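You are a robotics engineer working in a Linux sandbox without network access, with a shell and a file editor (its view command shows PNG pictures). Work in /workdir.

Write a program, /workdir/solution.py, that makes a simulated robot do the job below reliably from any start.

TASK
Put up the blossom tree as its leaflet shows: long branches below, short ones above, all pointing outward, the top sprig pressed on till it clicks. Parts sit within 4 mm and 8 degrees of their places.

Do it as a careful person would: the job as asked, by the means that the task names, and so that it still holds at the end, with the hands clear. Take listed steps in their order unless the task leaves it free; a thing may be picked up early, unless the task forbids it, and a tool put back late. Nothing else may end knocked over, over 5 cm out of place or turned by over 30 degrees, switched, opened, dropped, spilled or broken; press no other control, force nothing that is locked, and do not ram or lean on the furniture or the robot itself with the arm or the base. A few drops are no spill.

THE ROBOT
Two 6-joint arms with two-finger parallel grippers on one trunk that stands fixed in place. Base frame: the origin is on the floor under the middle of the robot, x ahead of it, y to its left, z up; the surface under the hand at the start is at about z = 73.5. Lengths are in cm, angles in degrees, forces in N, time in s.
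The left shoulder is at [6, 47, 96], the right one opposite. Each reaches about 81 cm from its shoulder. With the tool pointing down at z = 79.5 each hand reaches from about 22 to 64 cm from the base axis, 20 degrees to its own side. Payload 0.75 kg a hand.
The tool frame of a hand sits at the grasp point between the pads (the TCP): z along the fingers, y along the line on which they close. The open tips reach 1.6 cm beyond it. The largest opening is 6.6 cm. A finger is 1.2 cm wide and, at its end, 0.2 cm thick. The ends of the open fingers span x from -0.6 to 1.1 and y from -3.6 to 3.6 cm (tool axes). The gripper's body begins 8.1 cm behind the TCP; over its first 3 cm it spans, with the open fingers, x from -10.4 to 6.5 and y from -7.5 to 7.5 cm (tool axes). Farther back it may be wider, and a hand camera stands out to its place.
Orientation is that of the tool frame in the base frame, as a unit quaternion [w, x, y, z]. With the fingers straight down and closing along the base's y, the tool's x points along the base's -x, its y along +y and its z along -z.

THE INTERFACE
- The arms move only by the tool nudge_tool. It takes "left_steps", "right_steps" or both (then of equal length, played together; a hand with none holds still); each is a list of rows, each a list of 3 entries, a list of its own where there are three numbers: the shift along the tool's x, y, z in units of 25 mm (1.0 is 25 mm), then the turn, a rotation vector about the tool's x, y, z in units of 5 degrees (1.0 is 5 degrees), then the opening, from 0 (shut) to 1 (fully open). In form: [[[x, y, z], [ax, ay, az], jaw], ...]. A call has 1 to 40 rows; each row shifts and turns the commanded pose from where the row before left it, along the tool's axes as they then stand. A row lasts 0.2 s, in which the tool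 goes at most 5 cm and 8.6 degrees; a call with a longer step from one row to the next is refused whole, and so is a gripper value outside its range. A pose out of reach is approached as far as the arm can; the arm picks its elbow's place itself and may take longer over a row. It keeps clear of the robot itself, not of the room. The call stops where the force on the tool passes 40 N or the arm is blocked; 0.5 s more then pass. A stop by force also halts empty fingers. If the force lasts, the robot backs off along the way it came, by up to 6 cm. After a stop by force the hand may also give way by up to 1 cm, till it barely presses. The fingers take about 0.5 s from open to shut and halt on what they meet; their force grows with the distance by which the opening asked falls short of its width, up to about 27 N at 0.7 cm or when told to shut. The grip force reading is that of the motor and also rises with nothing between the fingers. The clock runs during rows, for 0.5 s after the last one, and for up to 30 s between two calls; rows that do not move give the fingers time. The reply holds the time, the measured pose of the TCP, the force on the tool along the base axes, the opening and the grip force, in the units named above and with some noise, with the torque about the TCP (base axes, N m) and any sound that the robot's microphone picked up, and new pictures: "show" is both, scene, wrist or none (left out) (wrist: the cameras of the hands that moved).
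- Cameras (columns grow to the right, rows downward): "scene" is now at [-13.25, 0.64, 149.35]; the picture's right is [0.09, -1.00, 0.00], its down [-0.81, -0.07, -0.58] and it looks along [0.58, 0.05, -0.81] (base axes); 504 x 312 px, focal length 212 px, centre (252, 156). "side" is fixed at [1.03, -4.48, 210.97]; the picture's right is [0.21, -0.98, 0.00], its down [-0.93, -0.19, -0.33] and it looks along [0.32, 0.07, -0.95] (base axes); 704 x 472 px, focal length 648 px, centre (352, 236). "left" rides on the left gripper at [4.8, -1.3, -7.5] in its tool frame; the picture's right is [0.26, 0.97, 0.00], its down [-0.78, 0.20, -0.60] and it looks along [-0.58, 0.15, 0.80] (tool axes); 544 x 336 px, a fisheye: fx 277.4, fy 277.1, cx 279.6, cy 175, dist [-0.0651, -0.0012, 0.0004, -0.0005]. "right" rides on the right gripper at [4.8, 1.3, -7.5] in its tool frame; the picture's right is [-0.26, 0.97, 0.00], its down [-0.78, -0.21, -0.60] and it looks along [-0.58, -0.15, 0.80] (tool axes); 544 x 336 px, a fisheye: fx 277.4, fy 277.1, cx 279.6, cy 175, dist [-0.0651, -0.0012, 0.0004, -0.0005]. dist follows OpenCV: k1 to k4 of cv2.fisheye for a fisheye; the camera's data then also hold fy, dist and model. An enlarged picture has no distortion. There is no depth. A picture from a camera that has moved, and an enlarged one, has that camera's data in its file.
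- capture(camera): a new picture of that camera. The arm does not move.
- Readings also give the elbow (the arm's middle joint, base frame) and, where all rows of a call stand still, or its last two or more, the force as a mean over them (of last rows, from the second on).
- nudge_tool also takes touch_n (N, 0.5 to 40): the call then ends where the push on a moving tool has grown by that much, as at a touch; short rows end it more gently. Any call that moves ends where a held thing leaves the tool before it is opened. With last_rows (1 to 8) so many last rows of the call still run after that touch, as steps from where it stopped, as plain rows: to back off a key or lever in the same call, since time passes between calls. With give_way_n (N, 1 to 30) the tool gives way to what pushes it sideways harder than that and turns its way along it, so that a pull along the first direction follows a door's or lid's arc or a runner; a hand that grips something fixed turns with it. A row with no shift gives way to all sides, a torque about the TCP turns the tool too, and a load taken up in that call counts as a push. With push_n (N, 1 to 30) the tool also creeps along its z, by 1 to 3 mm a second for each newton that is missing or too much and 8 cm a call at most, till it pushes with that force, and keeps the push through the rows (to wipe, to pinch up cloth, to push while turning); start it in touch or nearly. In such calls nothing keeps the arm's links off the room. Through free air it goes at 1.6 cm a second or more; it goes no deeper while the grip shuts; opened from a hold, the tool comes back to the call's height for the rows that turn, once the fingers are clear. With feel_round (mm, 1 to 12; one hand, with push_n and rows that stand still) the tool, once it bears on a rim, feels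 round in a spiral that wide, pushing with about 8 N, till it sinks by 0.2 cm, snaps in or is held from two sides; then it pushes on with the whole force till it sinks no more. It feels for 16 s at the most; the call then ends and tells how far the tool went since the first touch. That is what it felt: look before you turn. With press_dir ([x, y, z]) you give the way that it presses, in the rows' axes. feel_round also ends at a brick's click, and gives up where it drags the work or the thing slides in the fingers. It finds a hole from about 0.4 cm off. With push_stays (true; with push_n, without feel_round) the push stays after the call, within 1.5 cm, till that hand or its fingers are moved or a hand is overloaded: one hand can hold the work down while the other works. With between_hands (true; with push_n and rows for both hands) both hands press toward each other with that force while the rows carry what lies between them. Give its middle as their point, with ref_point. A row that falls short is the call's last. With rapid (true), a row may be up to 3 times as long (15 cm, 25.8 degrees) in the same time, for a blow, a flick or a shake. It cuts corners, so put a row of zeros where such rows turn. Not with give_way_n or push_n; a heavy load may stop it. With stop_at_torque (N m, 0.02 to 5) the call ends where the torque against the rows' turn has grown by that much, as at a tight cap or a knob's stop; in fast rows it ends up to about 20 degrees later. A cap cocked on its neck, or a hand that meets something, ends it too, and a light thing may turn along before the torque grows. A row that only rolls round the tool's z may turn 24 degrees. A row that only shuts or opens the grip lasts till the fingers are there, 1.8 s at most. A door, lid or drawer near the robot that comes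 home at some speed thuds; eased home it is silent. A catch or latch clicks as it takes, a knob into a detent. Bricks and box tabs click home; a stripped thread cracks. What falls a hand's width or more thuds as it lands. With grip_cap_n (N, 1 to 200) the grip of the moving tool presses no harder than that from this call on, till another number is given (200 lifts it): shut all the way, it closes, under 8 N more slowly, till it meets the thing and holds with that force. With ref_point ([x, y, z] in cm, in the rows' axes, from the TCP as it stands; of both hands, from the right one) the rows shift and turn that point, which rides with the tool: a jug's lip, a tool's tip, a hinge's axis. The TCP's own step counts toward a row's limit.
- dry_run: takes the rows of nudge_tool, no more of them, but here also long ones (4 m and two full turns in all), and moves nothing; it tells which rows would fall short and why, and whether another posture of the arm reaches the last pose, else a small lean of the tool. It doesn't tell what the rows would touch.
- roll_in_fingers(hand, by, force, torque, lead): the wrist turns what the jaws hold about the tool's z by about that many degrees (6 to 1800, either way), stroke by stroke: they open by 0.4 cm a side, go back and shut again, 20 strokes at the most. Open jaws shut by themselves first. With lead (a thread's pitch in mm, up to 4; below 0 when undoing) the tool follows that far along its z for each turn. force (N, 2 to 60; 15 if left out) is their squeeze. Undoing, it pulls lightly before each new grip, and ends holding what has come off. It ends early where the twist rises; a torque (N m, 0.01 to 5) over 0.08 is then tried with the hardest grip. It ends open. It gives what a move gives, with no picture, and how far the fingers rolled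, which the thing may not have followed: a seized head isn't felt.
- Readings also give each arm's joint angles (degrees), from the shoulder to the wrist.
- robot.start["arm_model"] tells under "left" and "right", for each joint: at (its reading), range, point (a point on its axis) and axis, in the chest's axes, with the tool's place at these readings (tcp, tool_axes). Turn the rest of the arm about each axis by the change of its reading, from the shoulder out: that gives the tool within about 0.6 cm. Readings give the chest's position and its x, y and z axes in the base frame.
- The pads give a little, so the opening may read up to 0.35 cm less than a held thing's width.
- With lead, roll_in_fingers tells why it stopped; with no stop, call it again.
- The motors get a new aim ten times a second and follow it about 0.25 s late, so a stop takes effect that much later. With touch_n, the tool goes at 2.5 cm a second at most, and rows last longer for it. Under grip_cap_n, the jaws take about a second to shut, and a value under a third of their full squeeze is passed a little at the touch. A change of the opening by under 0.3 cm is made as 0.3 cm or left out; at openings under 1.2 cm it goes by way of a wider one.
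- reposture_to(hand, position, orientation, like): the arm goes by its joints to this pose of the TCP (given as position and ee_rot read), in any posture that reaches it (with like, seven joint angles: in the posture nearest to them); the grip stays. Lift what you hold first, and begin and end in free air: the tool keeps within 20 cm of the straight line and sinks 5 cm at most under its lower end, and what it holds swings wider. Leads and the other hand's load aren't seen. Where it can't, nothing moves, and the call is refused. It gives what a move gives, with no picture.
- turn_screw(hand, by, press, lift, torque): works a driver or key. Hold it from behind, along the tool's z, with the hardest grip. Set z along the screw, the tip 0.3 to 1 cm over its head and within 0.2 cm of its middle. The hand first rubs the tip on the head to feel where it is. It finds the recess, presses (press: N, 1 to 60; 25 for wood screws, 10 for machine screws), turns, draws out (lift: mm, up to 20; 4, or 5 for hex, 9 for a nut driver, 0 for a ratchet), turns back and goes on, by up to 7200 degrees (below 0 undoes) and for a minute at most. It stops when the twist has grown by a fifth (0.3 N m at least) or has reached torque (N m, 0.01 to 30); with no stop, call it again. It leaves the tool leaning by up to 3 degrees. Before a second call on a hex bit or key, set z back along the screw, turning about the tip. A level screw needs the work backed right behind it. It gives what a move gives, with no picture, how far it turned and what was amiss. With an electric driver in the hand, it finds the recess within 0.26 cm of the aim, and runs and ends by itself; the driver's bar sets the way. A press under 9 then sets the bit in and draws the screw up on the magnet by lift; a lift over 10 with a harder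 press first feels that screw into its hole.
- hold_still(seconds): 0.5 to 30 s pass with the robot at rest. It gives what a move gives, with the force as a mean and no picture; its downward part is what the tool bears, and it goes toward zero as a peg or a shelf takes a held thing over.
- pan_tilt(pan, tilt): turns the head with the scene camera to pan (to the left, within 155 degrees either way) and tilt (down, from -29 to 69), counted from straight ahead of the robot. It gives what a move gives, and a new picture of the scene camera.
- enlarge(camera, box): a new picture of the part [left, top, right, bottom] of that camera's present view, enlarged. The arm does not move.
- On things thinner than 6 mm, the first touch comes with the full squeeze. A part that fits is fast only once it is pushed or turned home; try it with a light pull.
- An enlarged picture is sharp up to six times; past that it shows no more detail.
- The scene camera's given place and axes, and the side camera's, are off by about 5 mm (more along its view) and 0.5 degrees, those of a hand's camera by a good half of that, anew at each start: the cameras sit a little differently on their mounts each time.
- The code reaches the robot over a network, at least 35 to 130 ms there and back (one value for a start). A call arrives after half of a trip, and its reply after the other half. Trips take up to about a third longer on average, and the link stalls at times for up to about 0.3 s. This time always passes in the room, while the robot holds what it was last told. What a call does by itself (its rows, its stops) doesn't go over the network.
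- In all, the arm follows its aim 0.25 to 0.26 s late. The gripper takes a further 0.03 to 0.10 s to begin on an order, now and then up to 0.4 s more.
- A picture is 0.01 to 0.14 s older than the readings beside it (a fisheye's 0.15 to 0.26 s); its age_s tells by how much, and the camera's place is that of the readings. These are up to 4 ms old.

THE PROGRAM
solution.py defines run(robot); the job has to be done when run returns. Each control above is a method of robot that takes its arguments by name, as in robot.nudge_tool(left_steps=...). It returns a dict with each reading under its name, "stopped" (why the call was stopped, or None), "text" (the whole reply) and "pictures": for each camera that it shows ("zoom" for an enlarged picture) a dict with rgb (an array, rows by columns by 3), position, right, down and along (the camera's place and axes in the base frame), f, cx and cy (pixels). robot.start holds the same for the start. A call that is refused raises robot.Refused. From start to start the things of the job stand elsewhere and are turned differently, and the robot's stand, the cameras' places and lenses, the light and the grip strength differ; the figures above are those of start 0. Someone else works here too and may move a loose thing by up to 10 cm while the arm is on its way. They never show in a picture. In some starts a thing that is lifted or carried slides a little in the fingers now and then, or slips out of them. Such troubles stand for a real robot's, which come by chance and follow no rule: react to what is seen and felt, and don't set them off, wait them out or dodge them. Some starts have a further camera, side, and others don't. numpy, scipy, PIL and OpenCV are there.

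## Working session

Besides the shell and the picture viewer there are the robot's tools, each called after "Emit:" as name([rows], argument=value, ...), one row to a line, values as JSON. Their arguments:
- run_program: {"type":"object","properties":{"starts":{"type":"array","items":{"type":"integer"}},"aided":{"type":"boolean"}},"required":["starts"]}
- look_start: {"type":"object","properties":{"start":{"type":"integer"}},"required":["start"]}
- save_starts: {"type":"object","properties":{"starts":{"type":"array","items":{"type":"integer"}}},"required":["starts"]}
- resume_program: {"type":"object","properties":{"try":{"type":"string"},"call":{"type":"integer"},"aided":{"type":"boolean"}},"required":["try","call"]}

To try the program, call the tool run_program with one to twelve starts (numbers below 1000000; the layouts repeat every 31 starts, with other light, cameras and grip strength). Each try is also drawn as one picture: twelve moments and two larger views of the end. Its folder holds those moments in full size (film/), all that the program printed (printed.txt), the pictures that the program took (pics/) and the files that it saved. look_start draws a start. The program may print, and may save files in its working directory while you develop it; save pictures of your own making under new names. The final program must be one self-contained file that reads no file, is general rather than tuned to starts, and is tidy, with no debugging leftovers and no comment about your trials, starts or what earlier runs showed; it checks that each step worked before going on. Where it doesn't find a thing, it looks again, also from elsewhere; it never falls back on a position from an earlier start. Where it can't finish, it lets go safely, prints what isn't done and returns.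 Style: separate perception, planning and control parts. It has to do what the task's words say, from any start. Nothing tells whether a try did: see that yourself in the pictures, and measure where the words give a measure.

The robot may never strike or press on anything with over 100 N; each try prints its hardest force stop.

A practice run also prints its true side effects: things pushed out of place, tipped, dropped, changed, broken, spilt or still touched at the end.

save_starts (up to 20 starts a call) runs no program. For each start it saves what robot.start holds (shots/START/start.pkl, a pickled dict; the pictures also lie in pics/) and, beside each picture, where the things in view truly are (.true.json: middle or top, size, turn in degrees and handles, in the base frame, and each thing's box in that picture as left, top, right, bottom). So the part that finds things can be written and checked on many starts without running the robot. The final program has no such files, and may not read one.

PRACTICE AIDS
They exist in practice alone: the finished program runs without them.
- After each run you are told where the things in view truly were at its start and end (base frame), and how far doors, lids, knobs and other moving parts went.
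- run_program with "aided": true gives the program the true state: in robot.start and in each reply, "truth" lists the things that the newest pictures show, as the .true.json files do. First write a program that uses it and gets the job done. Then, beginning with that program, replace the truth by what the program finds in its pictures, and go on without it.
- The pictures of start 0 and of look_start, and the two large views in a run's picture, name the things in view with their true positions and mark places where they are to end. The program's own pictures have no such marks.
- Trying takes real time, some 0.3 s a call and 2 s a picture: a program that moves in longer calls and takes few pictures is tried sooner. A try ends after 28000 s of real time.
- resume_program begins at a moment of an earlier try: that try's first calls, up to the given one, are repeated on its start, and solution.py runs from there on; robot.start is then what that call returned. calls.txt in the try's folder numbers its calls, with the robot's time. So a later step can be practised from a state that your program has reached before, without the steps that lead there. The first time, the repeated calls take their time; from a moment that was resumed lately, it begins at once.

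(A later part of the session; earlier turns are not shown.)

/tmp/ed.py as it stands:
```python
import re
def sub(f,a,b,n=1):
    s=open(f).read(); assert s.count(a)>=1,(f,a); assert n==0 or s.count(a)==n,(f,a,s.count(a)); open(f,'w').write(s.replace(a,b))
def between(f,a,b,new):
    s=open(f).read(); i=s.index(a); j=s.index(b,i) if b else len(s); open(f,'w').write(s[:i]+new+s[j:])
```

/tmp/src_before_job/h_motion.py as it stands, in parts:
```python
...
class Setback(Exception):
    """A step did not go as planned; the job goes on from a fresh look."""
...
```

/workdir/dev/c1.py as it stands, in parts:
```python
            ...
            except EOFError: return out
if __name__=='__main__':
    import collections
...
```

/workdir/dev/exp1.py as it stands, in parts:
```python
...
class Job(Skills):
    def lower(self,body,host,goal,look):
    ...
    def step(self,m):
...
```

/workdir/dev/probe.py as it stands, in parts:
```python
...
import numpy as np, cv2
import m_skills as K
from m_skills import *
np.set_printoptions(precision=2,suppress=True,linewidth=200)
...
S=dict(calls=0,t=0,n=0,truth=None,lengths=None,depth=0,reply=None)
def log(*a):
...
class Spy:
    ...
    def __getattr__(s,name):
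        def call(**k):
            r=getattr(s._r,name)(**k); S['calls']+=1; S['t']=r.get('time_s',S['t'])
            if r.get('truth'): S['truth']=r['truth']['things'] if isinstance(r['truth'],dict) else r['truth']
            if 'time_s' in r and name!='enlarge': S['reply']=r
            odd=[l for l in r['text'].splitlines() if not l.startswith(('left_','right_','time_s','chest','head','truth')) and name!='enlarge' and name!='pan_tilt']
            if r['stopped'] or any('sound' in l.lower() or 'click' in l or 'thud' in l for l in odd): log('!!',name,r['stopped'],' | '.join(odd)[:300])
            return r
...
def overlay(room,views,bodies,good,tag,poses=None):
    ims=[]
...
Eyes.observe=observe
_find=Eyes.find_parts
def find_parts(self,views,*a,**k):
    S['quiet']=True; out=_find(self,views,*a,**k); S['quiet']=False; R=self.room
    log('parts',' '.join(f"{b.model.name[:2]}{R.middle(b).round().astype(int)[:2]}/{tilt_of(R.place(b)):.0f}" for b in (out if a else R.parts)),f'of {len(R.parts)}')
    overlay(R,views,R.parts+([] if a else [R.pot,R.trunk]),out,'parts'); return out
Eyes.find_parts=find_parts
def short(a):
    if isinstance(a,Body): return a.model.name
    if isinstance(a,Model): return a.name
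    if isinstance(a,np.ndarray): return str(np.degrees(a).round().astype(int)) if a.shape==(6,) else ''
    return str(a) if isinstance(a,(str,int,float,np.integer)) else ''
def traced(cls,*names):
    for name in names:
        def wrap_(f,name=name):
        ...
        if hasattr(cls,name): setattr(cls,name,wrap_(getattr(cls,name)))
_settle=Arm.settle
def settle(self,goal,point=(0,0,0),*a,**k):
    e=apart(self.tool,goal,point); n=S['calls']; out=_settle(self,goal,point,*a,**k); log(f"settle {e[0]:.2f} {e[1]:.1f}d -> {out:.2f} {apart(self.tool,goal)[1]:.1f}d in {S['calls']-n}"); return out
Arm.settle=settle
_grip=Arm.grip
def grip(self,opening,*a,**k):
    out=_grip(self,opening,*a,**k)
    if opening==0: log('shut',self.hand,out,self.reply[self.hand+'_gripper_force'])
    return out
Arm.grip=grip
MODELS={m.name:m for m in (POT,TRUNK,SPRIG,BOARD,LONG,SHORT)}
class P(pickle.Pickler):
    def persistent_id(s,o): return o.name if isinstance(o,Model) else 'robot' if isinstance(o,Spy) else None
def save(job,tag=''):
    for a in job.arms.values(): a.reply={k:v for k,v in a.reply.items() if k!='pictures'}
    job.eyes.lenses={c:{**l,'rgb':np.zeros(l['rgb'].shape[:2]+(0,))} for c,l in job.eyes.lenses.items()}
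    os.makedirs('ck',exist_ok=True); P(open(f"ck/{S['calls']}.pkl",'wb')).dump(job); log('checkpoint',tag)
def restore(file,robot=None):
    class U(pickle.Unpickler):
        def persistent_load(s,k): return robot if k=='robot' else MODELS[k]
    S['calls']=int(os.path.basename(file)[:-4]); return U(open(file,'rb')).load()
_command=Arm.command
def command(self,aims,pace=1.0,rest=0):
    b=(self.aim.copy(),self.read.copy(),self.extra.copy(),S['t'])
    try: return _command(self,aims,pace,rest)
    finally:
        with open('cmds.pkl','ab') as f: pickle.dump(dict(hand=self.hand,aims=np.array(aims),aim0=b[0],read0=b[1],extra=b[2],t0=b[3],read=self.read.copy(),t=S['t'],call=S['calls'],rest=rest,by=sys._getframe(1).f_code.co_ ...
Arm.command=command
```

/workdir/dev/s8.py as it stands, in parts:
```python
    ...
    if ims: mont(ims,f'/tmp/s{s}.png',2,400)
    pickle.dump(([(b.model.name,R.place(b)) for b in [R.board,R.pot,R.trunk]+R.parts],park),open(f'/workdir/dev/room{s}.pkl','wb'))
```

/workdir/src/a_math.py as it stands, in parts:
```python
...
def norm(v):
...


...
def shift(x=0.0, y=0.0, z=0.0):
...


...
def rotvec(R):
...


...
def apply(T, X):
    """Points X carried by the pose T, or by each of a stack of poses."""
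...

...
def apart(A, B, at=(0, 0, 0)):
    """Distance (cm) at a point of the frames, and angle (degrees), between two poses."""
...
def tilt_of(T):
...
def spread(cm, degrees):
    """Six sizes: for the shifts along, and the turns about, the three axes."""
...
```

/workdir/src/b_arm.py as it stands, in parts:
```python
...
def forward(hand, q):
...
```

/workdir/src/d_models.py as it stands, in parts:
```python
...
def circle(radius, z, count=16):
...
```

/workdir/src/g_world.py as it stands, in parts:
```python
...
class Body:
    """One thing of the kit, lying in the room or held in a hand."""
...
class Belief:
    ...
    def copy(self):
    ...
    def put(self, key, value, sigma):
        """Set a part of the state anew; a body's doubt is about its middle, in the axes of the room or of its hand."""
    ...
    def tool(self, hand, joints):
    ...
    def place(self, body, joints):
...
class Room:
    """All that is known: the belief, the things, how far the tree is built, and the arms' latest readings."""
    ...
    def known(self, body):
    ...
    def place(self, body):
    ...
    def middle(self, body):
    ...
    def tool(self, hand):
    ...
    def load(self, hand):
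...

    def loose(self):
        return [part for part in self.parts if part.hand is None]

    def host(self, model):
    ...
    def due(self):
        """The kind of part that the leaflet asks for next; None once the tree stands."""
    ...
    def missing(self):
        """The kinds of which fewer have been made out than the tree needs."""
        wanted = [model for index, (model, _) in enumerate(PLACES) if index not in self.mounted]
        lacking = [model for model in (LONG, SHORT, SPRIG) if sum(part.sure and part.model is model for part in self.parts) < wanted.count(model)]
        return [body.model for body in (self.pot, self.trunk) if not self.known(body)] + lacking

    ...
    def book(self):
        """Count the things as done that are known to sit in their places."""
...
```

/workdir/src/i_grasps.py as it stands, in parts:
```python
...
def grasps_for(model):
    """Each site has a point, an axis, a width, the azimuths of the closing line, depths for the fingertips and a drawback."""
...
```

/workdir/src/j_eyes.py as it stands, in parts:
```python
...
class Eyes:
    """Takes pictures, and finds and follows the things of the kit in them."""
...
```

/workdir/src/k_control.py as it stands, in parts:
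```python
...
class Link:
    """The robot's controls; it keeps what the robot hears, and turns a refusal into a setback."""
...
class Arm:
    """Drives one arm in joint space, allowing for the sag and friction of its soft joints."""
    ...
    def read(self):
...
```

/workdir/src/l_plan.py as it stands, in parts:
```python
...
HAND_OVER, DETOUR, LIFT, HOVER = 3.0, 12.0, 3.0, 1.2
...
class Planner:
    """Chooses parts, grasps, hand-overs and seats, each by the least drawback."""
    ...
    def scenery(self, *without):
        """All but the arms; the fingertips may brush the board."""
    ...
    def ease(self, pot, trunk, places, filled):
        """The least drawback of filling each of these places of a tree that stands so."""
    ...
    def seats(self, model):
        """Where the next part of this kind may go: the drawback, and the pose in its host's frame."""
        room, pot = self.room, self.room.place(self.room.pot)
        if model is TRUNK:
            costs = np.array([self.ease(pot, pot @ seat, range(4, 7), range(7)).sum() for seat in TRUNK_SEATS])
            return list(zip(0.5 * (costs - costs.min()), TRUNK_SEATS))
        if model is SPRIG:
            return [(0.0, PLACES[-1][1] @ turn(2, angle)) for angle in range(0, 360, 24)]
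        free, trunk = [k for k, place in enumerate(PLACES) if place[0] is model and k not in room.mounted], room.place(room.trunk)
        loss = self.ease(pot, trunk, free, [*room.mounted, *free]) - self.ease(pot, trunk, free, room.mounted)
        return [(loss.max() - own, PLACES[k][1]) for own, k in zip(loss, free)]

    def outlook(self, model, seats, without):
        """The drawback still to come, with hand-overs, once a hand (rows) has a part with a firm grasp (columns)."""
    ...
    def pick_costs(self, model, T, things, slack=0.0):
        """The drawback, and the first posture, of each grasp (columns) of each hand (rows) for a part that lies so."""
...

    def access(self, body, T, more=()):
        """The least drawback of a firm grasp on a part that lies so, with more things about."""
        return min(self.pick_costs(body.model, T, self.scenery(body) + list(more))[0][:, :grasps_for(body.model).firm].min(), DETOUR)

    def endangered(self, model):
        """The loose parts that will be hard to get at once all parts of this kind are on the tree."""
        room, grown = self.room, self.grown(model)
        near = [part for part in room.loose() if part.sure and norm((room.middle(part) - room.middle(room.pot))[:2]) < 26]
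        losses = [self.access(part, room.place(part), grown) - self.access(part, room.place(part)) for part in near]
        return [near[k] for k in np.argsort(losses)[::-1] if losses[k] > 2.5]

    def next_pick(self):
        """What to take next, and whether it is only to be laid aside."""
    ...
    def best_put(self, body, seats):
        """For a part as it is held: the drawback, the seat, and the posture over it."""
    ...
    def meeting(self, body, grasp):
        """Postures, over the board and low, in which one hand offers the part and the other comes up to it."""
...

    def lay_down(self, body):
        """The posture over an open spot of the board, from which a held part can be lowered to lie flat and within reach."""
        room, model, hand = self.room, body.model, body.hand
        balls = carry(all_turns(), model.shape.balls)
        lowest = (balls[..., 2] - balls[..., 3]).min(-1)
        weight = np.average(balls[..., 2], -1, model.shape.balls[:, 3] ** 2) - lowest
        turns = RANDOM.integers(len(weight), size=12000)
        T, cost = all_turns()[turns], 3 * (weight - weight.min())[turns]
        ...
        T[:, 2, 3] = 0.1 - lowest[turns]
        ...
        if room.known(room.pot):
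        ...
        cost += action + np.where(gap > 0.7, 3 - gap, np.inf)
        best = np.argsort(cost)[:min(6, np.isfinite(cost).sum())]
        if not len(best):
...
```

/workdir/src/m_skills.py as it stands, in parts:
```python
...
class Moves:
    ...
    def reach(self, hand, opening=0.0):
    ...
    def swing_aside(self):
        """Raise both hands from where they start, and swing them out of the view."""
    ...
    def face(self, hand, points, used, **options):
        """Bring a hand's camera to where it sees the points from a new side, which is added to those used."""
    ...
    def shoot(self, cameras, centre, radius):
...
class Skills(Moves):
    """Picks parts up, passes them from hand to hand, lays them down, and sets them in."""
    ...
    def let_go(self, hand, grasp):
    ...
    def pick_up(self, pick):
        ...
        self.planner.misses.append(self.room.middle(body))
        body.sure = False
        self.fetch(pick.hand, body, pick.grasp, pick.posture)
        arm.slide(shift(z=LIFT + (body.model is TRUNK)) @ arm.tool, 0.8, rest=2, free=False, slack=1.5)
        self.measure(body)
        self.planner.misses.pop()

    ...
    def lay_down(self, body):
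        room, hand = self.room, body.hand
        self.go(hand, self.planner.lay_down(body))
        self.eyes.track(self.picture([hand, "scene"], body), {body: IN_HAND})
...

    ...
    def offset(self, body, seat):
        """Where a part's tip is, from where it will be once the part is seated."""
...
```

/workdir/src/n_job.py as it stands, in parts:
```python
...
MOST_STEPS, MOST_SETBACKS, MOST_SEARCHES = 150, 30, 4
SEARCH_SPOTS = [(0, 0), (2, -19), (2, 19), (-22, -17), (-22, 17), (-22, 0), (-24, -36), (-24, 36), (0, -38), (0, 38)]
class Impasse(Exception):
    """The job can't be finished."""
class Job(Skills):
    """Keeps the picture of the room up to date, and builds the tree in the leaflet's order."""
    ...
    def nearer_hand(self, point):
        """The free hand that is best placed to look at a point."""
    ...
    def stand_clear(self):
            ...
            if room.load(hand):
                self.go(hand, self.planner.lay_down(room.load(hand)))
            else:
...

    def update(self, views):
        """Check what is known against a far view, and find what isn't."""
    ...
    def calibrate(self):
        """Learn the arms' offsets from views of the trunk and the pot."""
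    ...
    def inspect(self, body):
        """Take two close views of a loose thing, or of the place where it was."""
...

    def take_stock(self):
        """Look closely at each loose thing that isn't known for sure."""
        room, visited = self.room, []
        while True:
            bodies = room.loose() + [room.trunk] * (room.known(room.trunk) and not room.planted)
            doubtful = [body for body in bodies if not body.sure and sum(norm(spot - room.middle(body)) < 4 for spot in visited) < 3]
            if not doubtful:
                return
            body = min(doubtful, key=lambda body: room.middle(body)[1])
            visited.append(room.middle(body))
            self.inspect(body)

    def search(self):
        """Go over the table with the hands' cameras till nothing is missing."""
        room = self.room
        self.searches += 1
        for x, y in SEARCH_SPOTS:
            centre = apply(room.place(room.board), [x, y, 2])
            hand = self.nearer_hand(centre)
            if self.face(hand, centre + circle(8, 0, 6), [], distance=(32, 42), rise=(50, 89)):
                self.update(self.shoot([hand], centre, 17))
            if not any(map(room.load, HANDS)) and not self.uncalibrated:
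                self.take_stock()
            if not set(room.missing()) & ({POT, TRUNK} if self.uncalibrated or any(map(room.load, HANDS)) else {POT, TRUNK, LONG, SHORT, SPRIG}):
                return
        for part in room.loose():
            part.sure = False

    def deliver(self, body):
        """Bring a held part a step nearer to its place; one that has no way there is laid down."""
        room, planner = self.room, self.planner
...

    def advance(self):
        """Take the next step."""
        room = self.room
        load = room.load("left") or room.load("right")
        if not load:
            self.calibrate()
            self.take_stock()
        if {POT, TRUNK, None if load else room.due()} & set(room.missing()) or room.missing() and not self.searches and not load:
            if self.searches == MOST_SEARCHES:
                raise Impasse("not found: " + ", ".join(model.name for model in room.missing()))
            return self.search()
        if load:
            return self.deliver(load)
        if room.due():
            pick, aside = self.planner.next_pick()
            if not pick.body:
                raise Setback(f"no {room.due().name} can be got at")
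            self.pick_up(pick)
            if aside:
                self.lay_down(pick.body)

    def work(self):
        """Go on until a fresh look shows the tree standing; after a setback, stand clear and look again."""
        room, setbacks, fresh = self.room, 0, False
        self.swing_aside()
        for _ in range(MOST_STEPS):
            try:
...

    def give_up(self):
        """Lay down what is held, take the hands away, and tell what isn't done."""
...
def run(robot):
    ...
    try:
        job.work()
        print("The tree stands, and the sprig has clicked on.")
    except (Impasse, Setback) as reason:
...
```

```bash
cd /workdir && cat > /tmp/e3.py <<'EOF'
from ed import *
f='src/n_job.py'
between(f,'    def take_stock(','    def deliver(',
'''    def take_stock(self):
        """Look closely at each loose thing that isn't known for sure; it takes both hands, free and calibrated."""
        room, visited = self.room, []
        while not self.uncalibrated and not room.held():
            bodies = room.loose() + [room.trunk] * (room.known(room.trunk) and not room.planted)
            doubtful = [body for body in bodies if not body.sure and sum(norm(spot - room.middle(body)) < 4 for spot in visited) < 3]
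            if not doubtful:
                return
            body = min(doubtful, key=lambda body: room.middle(body)[1])
            visited.append(room.middle(body))
            self.inspect(body)

    def search(self, kinds):
        """Go over the table with the hands' cameras till these kinds of things are all there."""
        room = self.room
        if self.searches == MOST_SEARCHES:
            raise Impasse("not found: " + ", ".join(model.name for model in kinds))
        self.searches += 1
        for x, y in SEARCH_SPOTS:
            centre = apply(room.place(room.board), [x, y, 2])
            hand = self.nearer_hand(centre)
            if self.face(hand, centre + circle(8, 0, 6), [], distance=(32, 42), rise=(50, 89)) and (views := self.shoot([hand], centre, 17)):
                self.update(views)
                self.take_stock()
            if not kinds & room.missing():
                return
        for part in room.loose():
            part.sure = False

''')
between(f,'    def advance(','    def work(',
'''    def advance(self):
        """Take the next step."""
        room = self.room
        self.calibrate()
        self.take_stock()
        missing = room.missing()
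        if missing & {POT, TRUNK}:
            self.search(missing & {POT, TRUNK})
        elif room.held():
            self.deliver(room.held())
        elif room.due() in missing or missing and not self.searches:
            self.search(missing)
        elif room.due():
            pick, aside = self.planner.next_pick()
            if not pick.body:
                raise Setback(f"no {room.due().name} can be got at")
            self.pick_up(pick)
            if aside:
                self.lay_down(pick.body)

''')
sub(f,"        self.swing_aside()\n        for _ in range(MOST_STEPS)","        for _ in range(MOST_STEPS)")
sub(f,"    try:\n        job.work()","    try:\n        job.swing_aside()\n        job.work()")
f='src/g_world.py'
sub(f,"    def loose(self):",'''    def held(self):
        return self.load("left") or self.load("right")

    def loose(self):''')
sub(f,"lacking = [model for model in (LONG, SHORT, SPRIG) if sum(part.sure and part.model is model for part in self.parts) < wanted.count(model)]\n        return [body.model for body in (self.pot, self.trunk) if not self.known(body)] + lacking",
"lacking = {model for model in wanted if sum(part.sure and part.model is model for part in self.parts) < wanted.count(model)}\n        return lacking | {body.model for body in (self.pot, self.trunk) if not self.known(body)}")
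f='src/m_skills.py'
sub(f,'''            body.sure = False
            self.let_go(hand, body.grasp)
            room.clicked = body.model is SPRIG and "snap" in self.robot.sounds
''','''            body.sure, room.clicked = False, body.model is SPRIG and "snap" in self.robot.sounds
            self.let_go(hand, body.grasp)
''')
f='dev/probe.py'
sub(f,"import m_skills as K\nfrom m_skills import *","import n_job as K\nfrom n_job import *")
sub(f,"any('sound' in l.lower() or 'click' in l or 'thud' in l for l in odd)","any('heard' in l for l in odd)")
sub(f,"odd=[l for l in r['text'].splitlines() if not l.startswith(('left_','right_','time_s','chest','head','truth')) and name!='enlarge' and name!='pan_tilt']","odd=[l for l in r['text'].splitlines() if l.startswith('heard')]")
sub(f,"            r=getattr(s._r,name)(**k); S['calls']+=1;","            try: r=getattr(s._r,name)(**k)\n            except s.Refused as e: S['calls']+=1; log('!! refused',name,e); raise\n            S['calls']+=1;")
between(f,'_find=Eyes.find_parts','def short(a)','''_find=Eyes.find_parts
def find_parts(self,views,*a,**k):
    R=self.room; old=[b for b in R.parts if b.sure]; S['quiet']=True; _find(self,views,*a,**k); S['quiet']=False; new=[b for b in R.parts if b not in old or not b.sure]
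    log('parts',' '.join(f"{b.model.name[:2]}{R.middle(b).round().astype(int)[:2]}/{tilt_of(R.place(b)):.0f}{'' if b.sure else '?'}" for b in (new if not a else [b for b in new if norm(R.middle(b)-a[0])<10])),f'sure {sum(b.sure for b in R.parts)} of {len(R.parts)}')
    overlay(R,views,R.parts+([] if a else [R.pot,R.trunk]),[b for b in R.parts if b.sure],'parts')
Eyes.find_parts=find_parts
''')
sub(f,"    if isinstance(a,Model): return a.name\n","    if isinstance(a,Model): return a.name\n    if isinstance(a,Grasp): return f'site{a.site}'+'R'*a.rough\n    if isinstance(a,Pick): return f'{short(a.body)} {a.hand} {short(a.grasp)} cost {a.cost:.1f}'\n    if isinstance(a,set): return str([m.name for m in a])\n")
sub(f,"return str(a) if isinstance(a,(str,int,float,np.integer)) else ''","return f'{a:.1f}' if isinstance(a,float) else str(a) if isinstance(a,(str,int,np.integer)) else ''")
between(f,'_settle=Arm.settle','MODELS=','''_settle=Arm.settle
def settle(self,goal,away,point,*a,**k):
    e=apart(self.tool,goal,point); n=S['calls']; _settle(self,goal,away,point,*a,**k); f=apart(self.tool,goal,point); log(f"settle {e[0]:.2f} {e[1]:.1f}d -> {f[0]:.2f} {f[1]:.1f}d in {S['calls']-n}")
Arm.settle=settle
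_slide=Arm.slide
def slide(self,goal,*a,**k):
    try: _slide(self,goal,*a,**k)
    finally:
        e=apart(self.tool,goal)
        if e[0]>.45 or sys._getframe(1).f_code.co_name=='fetch' and 'free' in k: log('slide',sys._getframe(1).f_code.co_name,apply(inv(goal),self.tool[:3,3]),f'{e[1]:.1f}d F',S['reply'][self.hand+'_ft_force'])
Arm.slide=slide
_grip=Arm.grip
def grip(self,opening,*a,**k):
    out=_grip(self,opening,*a,**k)
    if opening==0: log('shut',self.hand,out,S['reply'][self.hand+'_gripper_force'])
    return out
Arm.grip=grip
_compare=Skills.compare
def compare(self,body,seat):
    out=_compare(self,body,seat); R=self.room; d=inv(R.place(R.host(body.model))@seat)@R.place(body)
    log('offset',self.offset(body,seat),np.degrees(rotvec(d[:3,:3])).round(1),'F',body.hand and S['reply'][body.hand+'_ft_force']); return out
Skills.compare=compare
_follow=Arm.follow
def follow(self,*a,**k):
    _follow(self,*a,**k)
    if k.get('force'): log('press',k['force'][1][2],'F',S['reply'][self.hand+'_ft_force'],self.tool[:3,3])
Arm.follow=follow
_init=Setback.__init__
def init(self,*a): _init(self,*a); log('SETBACK',*a)
Setback.__init__=init
for _n in ('best_put','takes','seats','endangered'):
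    def _w(f,n=_n):
        def g(self,*a,**k):
            t=time.process_time(); o=f(self,*a,**k)
            if n!='endangered' or o: log(n,f'{o[0]:.1f}' if n=='best_put' else f'{o.min():.1f}' if n=='takes' else [(b.model.name,self.room.middle(b).round()) for b in o] if n=='endangered' else np.array([x[0] for x in o])[:4])
            return o
        return g
    setattr(Planner,_n,_w(getattr(Planner,_n)))
''')
between(f,'class P(pickle','_command=','''class P(pickle.Pickler):
    def persistent_id(s,o): return o.name if isinstance(o,Model) else 'robot' if type(o) is Link else None
def save(job,tag=''):
    job.eyes.lenses={c:{**l,'rgb':np.zeros(l['rgb'].shape[:2]+(0,))} for c,l in job.eyes.lenses.items()}
    os.makedirs('ck',exist_ok=True); P(open(f"ck/{S['calls']}.pkl",'wb')).dump(job)
def restore(file,robot=None):
    link=robot and Link(Spy(robot))
    class U(pickle.Unpickler):
        def persistent_load(s,k): return link if k=='robot' else MODELS[k]
    S['calls']=int(os.path.basename(file)[:-4]); return U(open(file,'rb')).load()
''')
between(f,'_command=',None,'''_command=Arm.command
def command(self,aims,pace=1.0,rest=0,**k):
    b=(self.aim.copy(),self.read.copy(),self.extra.copy(),S['t'])
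    try: return _command(self,aims,pace,rest,**k)
    finally:
        F=S['reply'][self.hand+'_ft_force']
        if norm(F)>16: log('force',self.hand,F,sys._getframe(2).f_code.co_name)
        with open('cmds.pkl','ab') as f: pickle.dump(dict(hand=self.hand,aims=np.array(aims),aim0=b[0],read0=b[1],extra=b[2],t0=b[3],read=self.read.copy(),t=S['t'],call=S['calls'],rest=rest,by=sys._getframe(1).f_code.co_name,force=F),f)
Arm.command=command
_anchor=Arm.anchor
def anchor(self): log('anchor',self.hand,np.degrees(self.extra)); _anchor(self)
Arm.anchor=anchor
traced(Moves,'park','retreat'); traced(Skills,'pick_up','measure','hand_over','insert','lay_down','fix','enter','draw_pot'); traced(Job,'survey','inspect','search','stand_clear')
_advance=Job.advance
def advance(self): save(self); log('---- step',short(self.room.due()),f'cpu {time.process_time():.0f}'); _advance(self)
Job.advance=advance
def main(robot,resume=None,prepare=None):
    t0=time.time(); J=restore(resume,robot) if resume else Job(Spy(robot))
    try:
        if not resume: J.swing_aside()
        if prepare: prepare(J)
        J.work(); print('DONE')
    except (Impasse,Setback) as e: print('Giving up',e); J.give_up()
    except Exception as e: log(traceback.format_exc()); print(repr(e))
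    save(J); R=J.room
    print('off',' '.join('%.2f/%.1f'%(apart(T,PLACES[k][1])[0],tilt_of(T) if k==7 else apart(T,PLACES[k][1])[1]) for k,T in sorted(R.mounted.items())),'cpu',round(time.process_time()),'wall',round(time.time()-t0))
''')
EOF
dev/py /tmp/e3.py
cat > dev/use.sh <<'EOF'
#!/bin/bash
# solution.py := instrumented development version; optional checkpoint to resume from
cat > /workdir/solution.py <<EOT
import sys; sys.path[:0]=['/workdir/dev','/workdir/src']
import probe
def run(robot): probe.main(robot,'$1' or None)
EOT
EOF
chmod +x dev/use.sh; dev/use.sh
cat > dev/p1.py <<'EOF'
# kinematic walk-through of the plan on the recorded starts
from vis import *
from l_plan import *
import os,pickle
def surveyed(s):
    f=f'/workdir/dev/room{s}.pkl'
    L,q=pickle.load(open(f,'rb')); R=Room(); R.joints=q; R.openings={h:6.6 for h in HANDS}
    for k,(n,T) in enumerate(L):
        b=[R.board,R.pot,R.trunk][k] if k<3 else Body({m.name:m for m in (LONG,SHORT,SPRIG)}[n]); b.sure=True
        if k>2: R.parts.append(b)
        R.belief.put(b,T,spread(.1,1))
    return R
def walk(R):
    P=Planner(R)
    for _ in range(16):
        m=R.due()
        if not m: break
        if m in R.missing() and not any(b.model is m for b in R.parts): print('  none',m.name); k=min(set(range(8))-set(R.mounted)); R.mounted[k]=PLACES[k][1]; continue
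        t=time.time(); pick,aside=P.next_pick(); b=pick.body
        if not b: print('  no pick',m.name); R.parts.remove([b for b in R.parts if b.model is m][0]); continue
        txt=f'  {b.model.name} {R.middle(b).round()[:2]} tilt {tilt_of(R.place(b)):.0f} pick {pick.hand[0]}{pick.grasp.site}{"R"*pick.grasp.rough} {pick.cost:.1f} {"aside"*aside} ({time.time()-t:.0f}s)'
        b.hand,b.grasp=pick.hand,pick.grasp; R.belief.value[b]=inv(b.grasp.tool); cost=np.inf
        for _ in range(0 if aside or b.grasp.rough else 4):
            seats=P.seats(m); cost,seat,q=P.best_put(b,seats); mt=None
            if cost>HAND_OVER:
                takes=P.takes(b,P.outlook(m,seats,[b]))
                for k in np.argsort(takes)[:6]:
                    g=grasps_for(m).each[k]
                    if takes[k]+.5<min(cost,24):
                        mt=P.meeting(b,g)
                        if mt: break
                        txt+=' (no meeting)'
            if not mt: break
            b.hand,b.grasp=OTHER[b.hand],g; R.belief.value[b]=inv(g.tool); txt+=f' > {b.hand[0]}{g.site}'
        if np.isfinite(cost): T=R.place(R.host(m))@seat; txt+=f' put {cost:.1f}'
        else:
            try: q=P.lay_down(b)
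            except Setback as e: print(txt,e); return
            T=shift(z=-LIFT)@forward(b.hand,q)@R.belief.value[b]; txt+=f' lay {apply(T,b.model.shape.middle).round()} tilt {tilt_of(T):.0f}'
        b.hand=None; R.belief.value[b]=T; R.clicked=True; R.book(); print(txt,f'{time.time()-t:.0f}s',flush=True)
if __name__=='__main__':
  for s in map(int,sys.argv[2:]):
    R=surveyed(s); R.belief.value[R.pot]=shift(x=-float(sys.argv[1]))@R.place(R.pot)
    print('start',s,R.middle(R.pot)[:2],[round(norm(R.place(R.pot)[:2,3]-SHOULDER[h][:2])) for h in HANDS]); walk(R)
EOF
(dev/py dev/p1.py 0 4 12 10 > /tmp/o1 2>&1 &  dev/py dev/p1.py 0 13 17 > /tmp/o2 2>&1; wait; cat /tmp/o1 /tmp/o2)
```

```text
start 4 [ 57.28 -32.69] [95, 53]
  trunk [44. -8.] tilt 0 pick r0 0.4  (2s) put 0.2 2s
  sprig [ 52. -16.] tilt 92 pick r0 24.6 aside (0s) lay [42. -0. 76.] tilt 95 1s
  long [38.  8.] tilt 58 pick r2 2.2  (4s) put 0.6 4s
  long [51. 12.] tilt 1 pick r3 4.7  (1s) put 1.9 1s
  long [60. 12.] tilt 2 pick l3 10.9  (0s) > r0 > l1 > r0 put 0.4 2s
  long [69. 12.] tilt 1 pick l11R 28.2  (0s) lay [52. 16. 76.] tilt 73 1s
  long [52. 16.] tilt 73 pick l3 11.1  (0s) > r0 > l1 > r0 put 0.7 1s
  short [ 42. -20.] tilt 44 pick r0 2.2  (2s) put 0.9 2s
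  short [ 42. -40.] tilt 125 pick r2 7.8  (0s) > l1 > r0 put 0.3 1s
  no pick short
  none short
  sprig [42. -0.] tilt 95 pick r0 2.3  (0s) put 0.3 0s
start 12 [48.85  0.93] [63, 64]
  trunk [33. -0.] tilt 0 pick l0 0.6  (1s) put 0.3 1s
  long [49. 14.] tilt 2 pick l2 24.5 aside (0s) lay [29. 14. 76.] tilt 24 1s
  long [59. 14.] tilt 2 pick l2 24.8 aside (0s) lay [54. 18. 76.] tilt 60 1s
  long [40. 14.] tilt 2 pick l0 1.1  (1s) put 0.3 1s
  long [34. 33.] tilt 53 pick l2 1.5  (1s) put 0.4 1s
  long [54. 18.] tilt 60 pick l2 1.5  (1s) put 0.4 1s
  long [29. 14.] tilt 24 pick l0 5.5  (0s) > r3 put 0.3 1s
  short [ 44. -13.] tilt 127 pick r1 4.5  (1s) > l0 put 0.9 1s
  short [ 52. -40.] tilt 87 pick r2 9.3  (0s) > l1 > r2 put 0.3 1s
  short [ 50. -19.] tilt 88 pick r8R 28.7  (0s) lay [ 36. -30.  76.] tilt 89 1s
  short [ 36. -30.] tilt 89 pick r1 6.0  (0s) > l2 put 0.3 0s
  sprig [ 63. -17.] tilt 92 pick r0 24.9  (1s) lay [ 61. -23.  76.] tilt 91 2s
  sprig [ 61. -23.] tilt 91 pick r0 24.4  (1s) lay [ 55. -27.  76.] tilt 89 1s
  sprig [ 55. -27.] tilt 89 pick r0 24.4  (1s) lay [ 36. -29.  76.] tilt 90 1s
  sprig [ 36. -29.] tilt 90 pick r0 2.6  (1s) put 0.9 1s
start 10 [53.96  5.19] [64, 71]
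  trunk [31. -9.] tilt 0 pick l0 0.6  (1s) put 0.3 1s
  long [48. 19.] tilt 2 pick l0 1.1  (1s) put 0.3 1s
  long [39. 30.] tilt 28 pick l2 1.5  (1s) put 0.4 1s
  long [33.  7.] tilt 53 pick r1 7.0  (1s) > l3 put 0.3 1s
  long [57. 19.] tilt 2 pick l0 11.9  (0s) > r1 > l0 > r3 put 0.3 1s
  short [ 46. -31.] tilt 127 pick r1 4.5  (1s) > l0 put 1.0 1s
  short [ 37. -30.] tilt 105 pick r1 4.9  (0s) > l2 put 0.3 1s
  short [ 46. -16.] tilt 34 pick r2 12.9  (0s) > l0 > r1 > l0 put 1.0 1s
  sprig [ 53. -11.] tilt 92 pick r0 25.0  (1s) lay [ 33. -25.  76.] tilt 88 1s
  sprig [ 33. -25.] tilt 88 pick r0 24.6  (0s) lay [ 45. -24.  76.] tilt 85 1s
  sprig [ 45. -24.] tilt 85 pick r0 24.5  (0s) lay [ 39. -25.  76.] tilt 90 1s
  sprig [ 39. -25.] tilt 90 pick r0 24.4  (0s) lay [ 52. -25.  76.] tilt 87 1s
  sprig [ 52. -25.] tilt 87 pick r0 24.4  (0s) lay [ 42. -23.  76.] tilt 87 1s
  sprig [ 42. -23.] tilt 87 pick r0 24.4  (0s) lay [ 44. -24.  76.] tilt 86 1s
  sprig [ 44. -24.] tilt 86 pick r0 24.4  (0s) lay [ 36. -26.  76.] tilt 89 1s
  sprig [ 36. -26.] tilt 89 pick r0 24.5  (0s) lay [ 51. -25.  76.] tilt 89 1s
start 13 [60.47 -7.1 ] [77, 68]
  trunk [41. -6.] tilt 0 pick r0 0.7  (2s) put 0.4 2s
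  short [ 52. -20.] tilt 1 pick r0 24.4 aside (0s) lay [37. -9. 77.] tilt 50 1s
  long [42. 26.] tilt 41 pick l3 3.9  (4s) put 1.7 4s
  long [33. 20.] tilt 28 pick l0 4.7  (1s) > r3 put 0.3 1s
  long [54.  7.] tilt 55 pick r3 10.3  (1s) > l1 > r2 put 0.6 1s
  long [64. 25.] tilt 78 pick l2 25.7  (0s) lay [50. 20. 76.] tilt 68 1s
  long [50. 20.] tilt 68 pick l2 24.5  (0s) lay [45. 22. 77.] tilt 83 1s
  long [45. 22.] tilt 83 pick l2 24.5  (0s) lay [38. 23. 77.] tilt 83 1s
  long [38. 23.] tilt 83 pick l2 24.5  (0s) lay [43. 19. 76.] tilt 73 1s
  long [43. 19.] tilt 73 pick l2 24.5  (0s) lay [51. 20. 76.] tilt 73 1s
  long [51. 20.] tilt 73 pick l2 24.5  (0s) lay [47. 22. 76.] tilt 60 1s
  long [47. 22.] tilt 60 pick l0 24.3  (0s) lay [59. 22. 76.] tilt 48 1s
  long [59. 22.] tilt 48 pick l0 24.3  (0s) lay [42. 21. 76.] tilt 31 1s
  long [42. 21.] tilt 31 pick l0 24.3  (0s) lay [46. 22. 76.] tilt 49 1s
  long [46. 22.] tilt 49 pick l0 24.2  (0s) lay [56. 19. 76.] tilt 49 1s
  long [56. 19.] tilt 49 pick l0 24.2  (0s) lay [58. 21. 76.] tilt 36 1s
start 17 [53.56 -4.14] [70, 64]
  trunk [35. -7.] tilt 0 pick r0 0.9  (1s) put 0.7 1s
  sprig [47.  8.] tilt 92 pick l0 25.0 aside (0s) lay [40. 20. 76.] tilt 95 1s
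  long [33. 25.] tilt 42 pick l0 1.4  (1s) put 0.6 1s
  long [36.  7.] tilt 53 pick r2 1.6  (1s) put 0.3 1s
  long [46. 26.] tilt 41 pick l2 1.7  (0s) put 0.6 1s
  long [61. 19.] tilt 2 pick l3 2.4  (0s) put 0.5 0s
  short [ 42. -33.] tilt 127 pick r2 5.0  (2s) put 2.7 2s
  short [ 52. -27.] tilt 88 pick r2 9.7  (0s) > l1 > r2 put 0.3 1s
  short [ 53. -22.] tilt 87 pick r2 3.7  (0s) put 0.4 0s
  sprig [40. 20.] tilt 95 pick l0 1.8  (1s) put 1.1 1s
```

```bash
cd /workdir && cat > /tmp/e4.py <<'EOF'
from ed import *
f='src/l_plan.py'
between(f,'    def access(','    def endangered(','''    def access(self, body, T, more=(), ahead=0.0):
        """The least drawback of a firm grasp on a part that lies so, with more things about."""
        costs = self.pick_costs(body.model, T, self.scenery(body) + list(more))[0]
        return min((costs[:, :grasps_for(body.model).firm] + ahead).min(), DETOUR + np.min(ahead), 2 * DETOUR)

''')
sub(f,'''    def lay_down(self, body):
        """The posture over an open spot of the board, from which a held part can be lowered to lie flat and within reach."""''','''    def open_spots(self, body):
        """Ways to lay a held part flat on the board, clear of the rest: drawbacks, its poses, and the postures over them."""''')
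between(f,'        best = np.argsort(cost)[:min(6',None,'''        if not np.isfinite(cost).any():
            raise Setback(f"there is no room to lay the {model.name} down")
        return cost, T, q

    def waiting_place(self, body):
        cost, _, q = self.open_spots(body)
        return q[cost.argmin()]

    def resting_place(self, body):
        """The posture over an open spot from which the part is easily taken on its way again."""
        room, model, (cost, T, q) = self.room, body.model, self.open_spots(body)
        if not (room.known(room.pot) and room.known(room.trunk)):
            return q[cost.argmin()]
        ahead = self.outlook(model, self.seats(model), [body]) if model is room.due() else 0.0
        grown = [] if model is TRUNK else self.grown(SPRIG)
        tried = np.argsort(cost + RANDOM.uniform(0, 5, len(cost)))[:min(30, np.isfinite(cost).sum())]
        return q[min(tried, key=lambda k: cost[k] + self.access(body, T[k], grown, ahead))]
''')
sub(f,"self.ease(pot, pot @ seat, range(4, 7), range(7)).sum()","self.ease(pot, pot @ seat, range(4, 8), range(7)).sum()")
sub('src/m_skills.py',"self.planner.lay_down(body)","self.planner.resting_place(body)")
sub('src/n_job.py',"self.planner.lay_down(room.load(hand))","self.planner.waiting_place(room.load(hand))")
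sub('dev/p1.py',"P.lay_down(b)","P.resting_place(b)")
EOF
dev/py /tmp/e4.py; (dev/py dev/p1.py 0 12 > /tmp/o1 2>&1 &  dev/py dev/p1.py 0 10 > /tmp/o2 2>&1; wait; cat /tmp/o1 /tmp/o2 | grep -v "long\|short")
```

```text
start 12 [48.85  0.93] [63, 64]
  trunk [33. -0.] tilt 0 pick l0 0.6  (3s) put 0.3 3s
  sprig [ 63. -17.] tilt 92 pick r0 24.9  (1s) lay [ 33. -31.  76.] tilt 102 3s
  sprig [ 33. -31.] tilt 102 pick r0 3.1  (1s) put 0.8 1s
start 10 [53.96  5.19] [64, 71]
  trunk [31. -9.] tilt 0 pick l0 0.6  (3s) put 0.3 3s
  sprig [ 53. -11.] tilt 92 pick r0 25.0  (1s) lay [33. -8. 76.] tilt 90 3s
  sprig [33. -8.] tilt 90 pick r0 24.5  (1s) lay [ 48. -24.  76.] tilt 89 3s
  sprig [ 48. -24.] tilt 89 pick r0 24.5  (0s) lay [30.  6. 76.] tilt 93 3s
  sprig [30.  6.] tilt 93 pick l0 4.3  (1s) put 1.9 1s
```

Emit:
run_program(starts=[0,17,10])

```text
start 0: the program ran to its end; ended at 782 s after 466 calls; force stops 0; side effects: none; picture: runs/018_start0/film.png
truly, at the start (base frame, cm): blue glazed pot middle [54.2, 0.1, 77.1], turned 177.0 degrees; tree trunk middle [38.6, 3.0, 82.9], turned -89.0 degrees; long branch middle [37.1, 28.1, 75.5], turned 93.0 degrees; long branch middle [41.1, 13.4, 75.9], turned -7.0 degrees; long branch middle [51.2, 21.4, 75.9], turned -64.0 degrees; long branch middle [60.2, 22.1, 77.1], turned -81.0 degrees; short branch middle [37.5, -11.3, 76.8], turned 83.0 degrees; short branch middle [63.4, -24.1, 75.9], turned -51.0 degrees; short branch middle [44.5, -20.7, 76.4], turned -63.0 degrees; top sprig middle [54.8, 12.1, 75.5], turned 83.0 degrees; blossom tree work board middle [62.1, 3.5, 75.4], turned -89.0 degrees
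truly, at the end (base frame, cm): blue glazed pot middle [54.2, 0.1, 77.1], turned 177.0 degrees; tree trunk middle [54.2, 0.1, 85.0], turned -4.0 degrees; long branch middle [62.0, 7.1, 87.2], turned 41.0 degrees; long branch middle [61.1, -7.7, 86.6], turned -49.0 degrees; long branch middle [47.3, 7.9, 86.4], turned 131.0 degrees; long branch middle [46.4, -6.8, 87.4], turned -139.0 degrees; short branch middle [51.6, -5.2, 91.9], turned -114.0 degrees; short branch middle [52.7, 5.9, 92.3], turned 106.0 degrees; short branch middle [60.1, -0.4, 91.5], turned -4.0 degrees; top sprig middle [54.2, 0.4, 95.8], turned 89.0 degrees
truly, parts that move: red gift box right front ear turns from 90 (shut) to 0 (open) degrees: -0 at the start, -0 to -0 on the way, -0 at the end; red gift box front wall turns from 90 (shut) to 0 (open) degrees: 0 at the start, 0 to 0 on the way, 0 at the end; red gift box left front ear turns from 90 (shut) to 0 (open) degrees: -0 at the start, -0 to -0 on the way, -0 at the end
DONE
off 0.05/1.9 0.04/1.7 0.05/1.7 0.05/2.0 0.05/1.7 0.05/1.6 0.05/1.4 0.02/0.1 cpu 113 wall 931

start 17: the program ran to its end; ended at 1123 s after 664 calls; force stops 9, the hardest at 40 N; side effects: none; picture: runs/018_start17/film.png
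truly, at the start (base frame, cm): blue glazed pot middle [53.7, -4.5, 77.1], turned -105.0 degrees; tree trunk middle [35.6, -7.5, 82.7], turned -13.0 degrees; long branch middle [33.0, 24.6, 75.3], turned 77.0 degrees; long branch middle [35.8, 6.6, 76.0], turned 169.0 degrees; long branch middle [46.6, 25.6, 75.3], turned 103.0 degrees; long branch middle [61.1, 18.3, 78.8], turned 92.0 degrees; short branch middle [42.1, -33.7, 75.5], turned -9.0 degrees; short branch middle [52.3, -27.0, 75.9], turned -117.0 degrees; short branch middle [52.7, -22.4, 76.0], turned 147.0 degrees; top sprig middle [47.1, 7.6, 75.5], turned -99.0 degrees; blossom tree work board middle [59.9, -1.7, 75.4], turned -88.0 degrees
truly, at the end (base frame, cm): blue glazed pot middle [50.6, 5.8, 77.1], turned -101.0 degrees; tree trunk middle [50.6, 5.8, 85.0], turned -12.0 degrees; long branch middle [44.9, 14.6, 86.4], turned 123.0 degrees; long branch middle [56.2, -2.9, 86.6], turned -57.0 degrees; long branch middle [41.8, 0.2, 87.4], turned -147.0 degrees; long branch middle [59.4, 11.5, 87.2], turned 33.0 degrees; short branch middle [56.4, 4.3, 91.5], turned -12.0 degrees; short branch middle [47.2, 0.9, 91.9], turned -122.0 degrees; short branch middle [50.0, 11.8, 92.3], turned 98.0 degrees; top sprig middle [50.7, 6.1, 95.8], turned 56.0 degrees
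truly, parts that move: red gift box right front ear turns from 90 (shut) to 0 (open) degrees: -0 at the start, -0 to -0 on the way, -0 at the end; red gift box front wall turns from 90 (shut) to 0 (open) degrees: 0 at the start, 0 to 0 on the way, 0 at the end; red gift box left front ear turns from 90 (shut) to 0 (open) degrees: -0 at the start, -0 to -0 on the way, -0 at the end
Setback: the left hand was held up on its way.
Setback: the left arm stopped: stopped in row 3 (left hand): the force on the tool passed its limit at 40 N (the readings are from after the stop); the commanded pose is now the measured one.
Setback: the left arm stopped: stopped in row 4 (left hand): the force on the tool passed its limit at 40 N (the readings are from after the stop); the commanded pose is now the measured one.
Setback: the left arm stopped: stopped in row 5 (left hand): the force on the tool passed its limit at 40 N (the readings are from after the stop); the commanded pose is now the measured one.
Setback: the left arm stopped: stopped in row 4 (left hand): the force on the tool passed its limit at 40 N (the readings are from after the stop); the commanded pose is now the measured one.
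Setback: the left arm stopped: stopped in row 4 (left hand): the force on the tool passed its limit at 40 N (the readings are from after the stop); the commanded pose is now the measured one.
Setback: the left arm stopped: stopped in row 9 (left hand): the held thing left the tool; the commanded pose is now the measured one.
Setback: the left hand was held up on its way.
Setback: the left arm stopped: stopped in row 3 (left hand): the force on the tool passed its limit at 40 N (the readings are from after the stop); the commanded pose is now the measured one.
Setback: the left arm stopped: stopped in row 4 (left hand): the force on the tool passed its limit at 40 N (the readings are from after the stop); the commanded pose is now the measured one.
Setback: the left arm stopped: stopped in row 5 (left hand): the force on the tool passed its limit at 40 N (the readings are from after the stop); the commanded pose is now the measured one.
Setback: the left arm stopped: stopped in row 4 (left hand): the force on the tool passed its limit at 40 N (the readings are from after the stop); the commanded pose is now the measured one.
Setback: the left arm stopped: stopped in row 9 (left hand): the held thing left the tool; the commanded pose is now the measured one.
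Setback: the left hand was held up on its way.
Setback: the short is not where it was.
Setback: the left arm can't reach that far.
Setback: the short has moved.
DONE
off 0.05/1.9 0.04/1.9 0.06/1.8 0.04/2.0 0.05/1.5 0.04/1.7 0.05/1.7 0.01/0.3 cpu 165 wall 1388

start 10: the program ran to its end; ended at 1402 s after 812 calls; force stops 0; side effects: none; picture: runs/018_start10/film.png
truly, at the start (base frame, cm): blue glazed pot middle [54.8, 5.0, 77.1], turned -98.0 degrees; tree trunk middle [31.4, -9.3, 82.7], turned 86.0 degrees; long branch middle [34.4, 6.9, 76.0], turned -42.0 degrees; long branch middle [40.2, 29.9, 75.4], turned -98.0 degrees; long branch middle [48.6, 19.2, 78.8], turned 90.0 degrees; long branch middle [57.8, 19.2, 78.8], turned 90.0 degrees; short branch middle [37.4, -30.1, 75.3], turned -160.0 degrees; short branch middle [46.3, -15.7, 77.0], turned -17.0 degrees; short branch middle [46.5, -30.8, 75.5], turned 3.0 degrees; top sprig middle [53.6, -11.4, 75.5], turned -116.0 degrees; blossom tree work board middle [55.7, -0.7, 75.4], turned -90.0 degrees
truly, at the end (base frame, cm): blue glazed pot middle [54.8, 5.0, 77.1], turned -98.0 degrees; tree trunk middle [54.8, 5.0, 85.0], turned 172.0 degrees; long branch middle [63.2, 11.3, 87.4], turned 37.0 degrees; long branch middle [46.5, -1.2, 87.2], turned -143.0 degrees; long branch middle [48.6, 13.4, 86.6], turned 127.0 degrees; long branch middle [61.1, -3.3, 86.4], turned -53.0 degrees; short branch middle [49.0, 6.1, 91.5], turned 172.0 degrees; short branch middle [57.9, 10.2, 91.9], turned 62.0 degrees; short branch middle [55.8, -0.9, 92.3], turned -78.0 degrees; top sprig middle [55.1, 5.1, 95.8], turned 23.0 degrees
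Setback: the long has slipped out of the left hand.
Setback: the left arm stopped: stopped in row 3 (left hand): the held thing left the tool; the commanded pose is now the measured one.
Setback: the left arm stopped: stopped in row 4 (left hand): the held thing left the tool; the commanded pose is now the measured one.
Setback: the long has slipped out of the left hand.
Setback: the left hand was held up on its way.
Setback: the right arm finds no way back.
Setback: the right arm finds no way back.
Setback: the right arm finds no way back.
DONE
off 0.04/1.9 0.05/1.8 0.07/2.0 0.04/1.8 0.22/1.8 0.05/1.4 0.05/1.4 0.01/0.3 cpu 195 wall 1671
```

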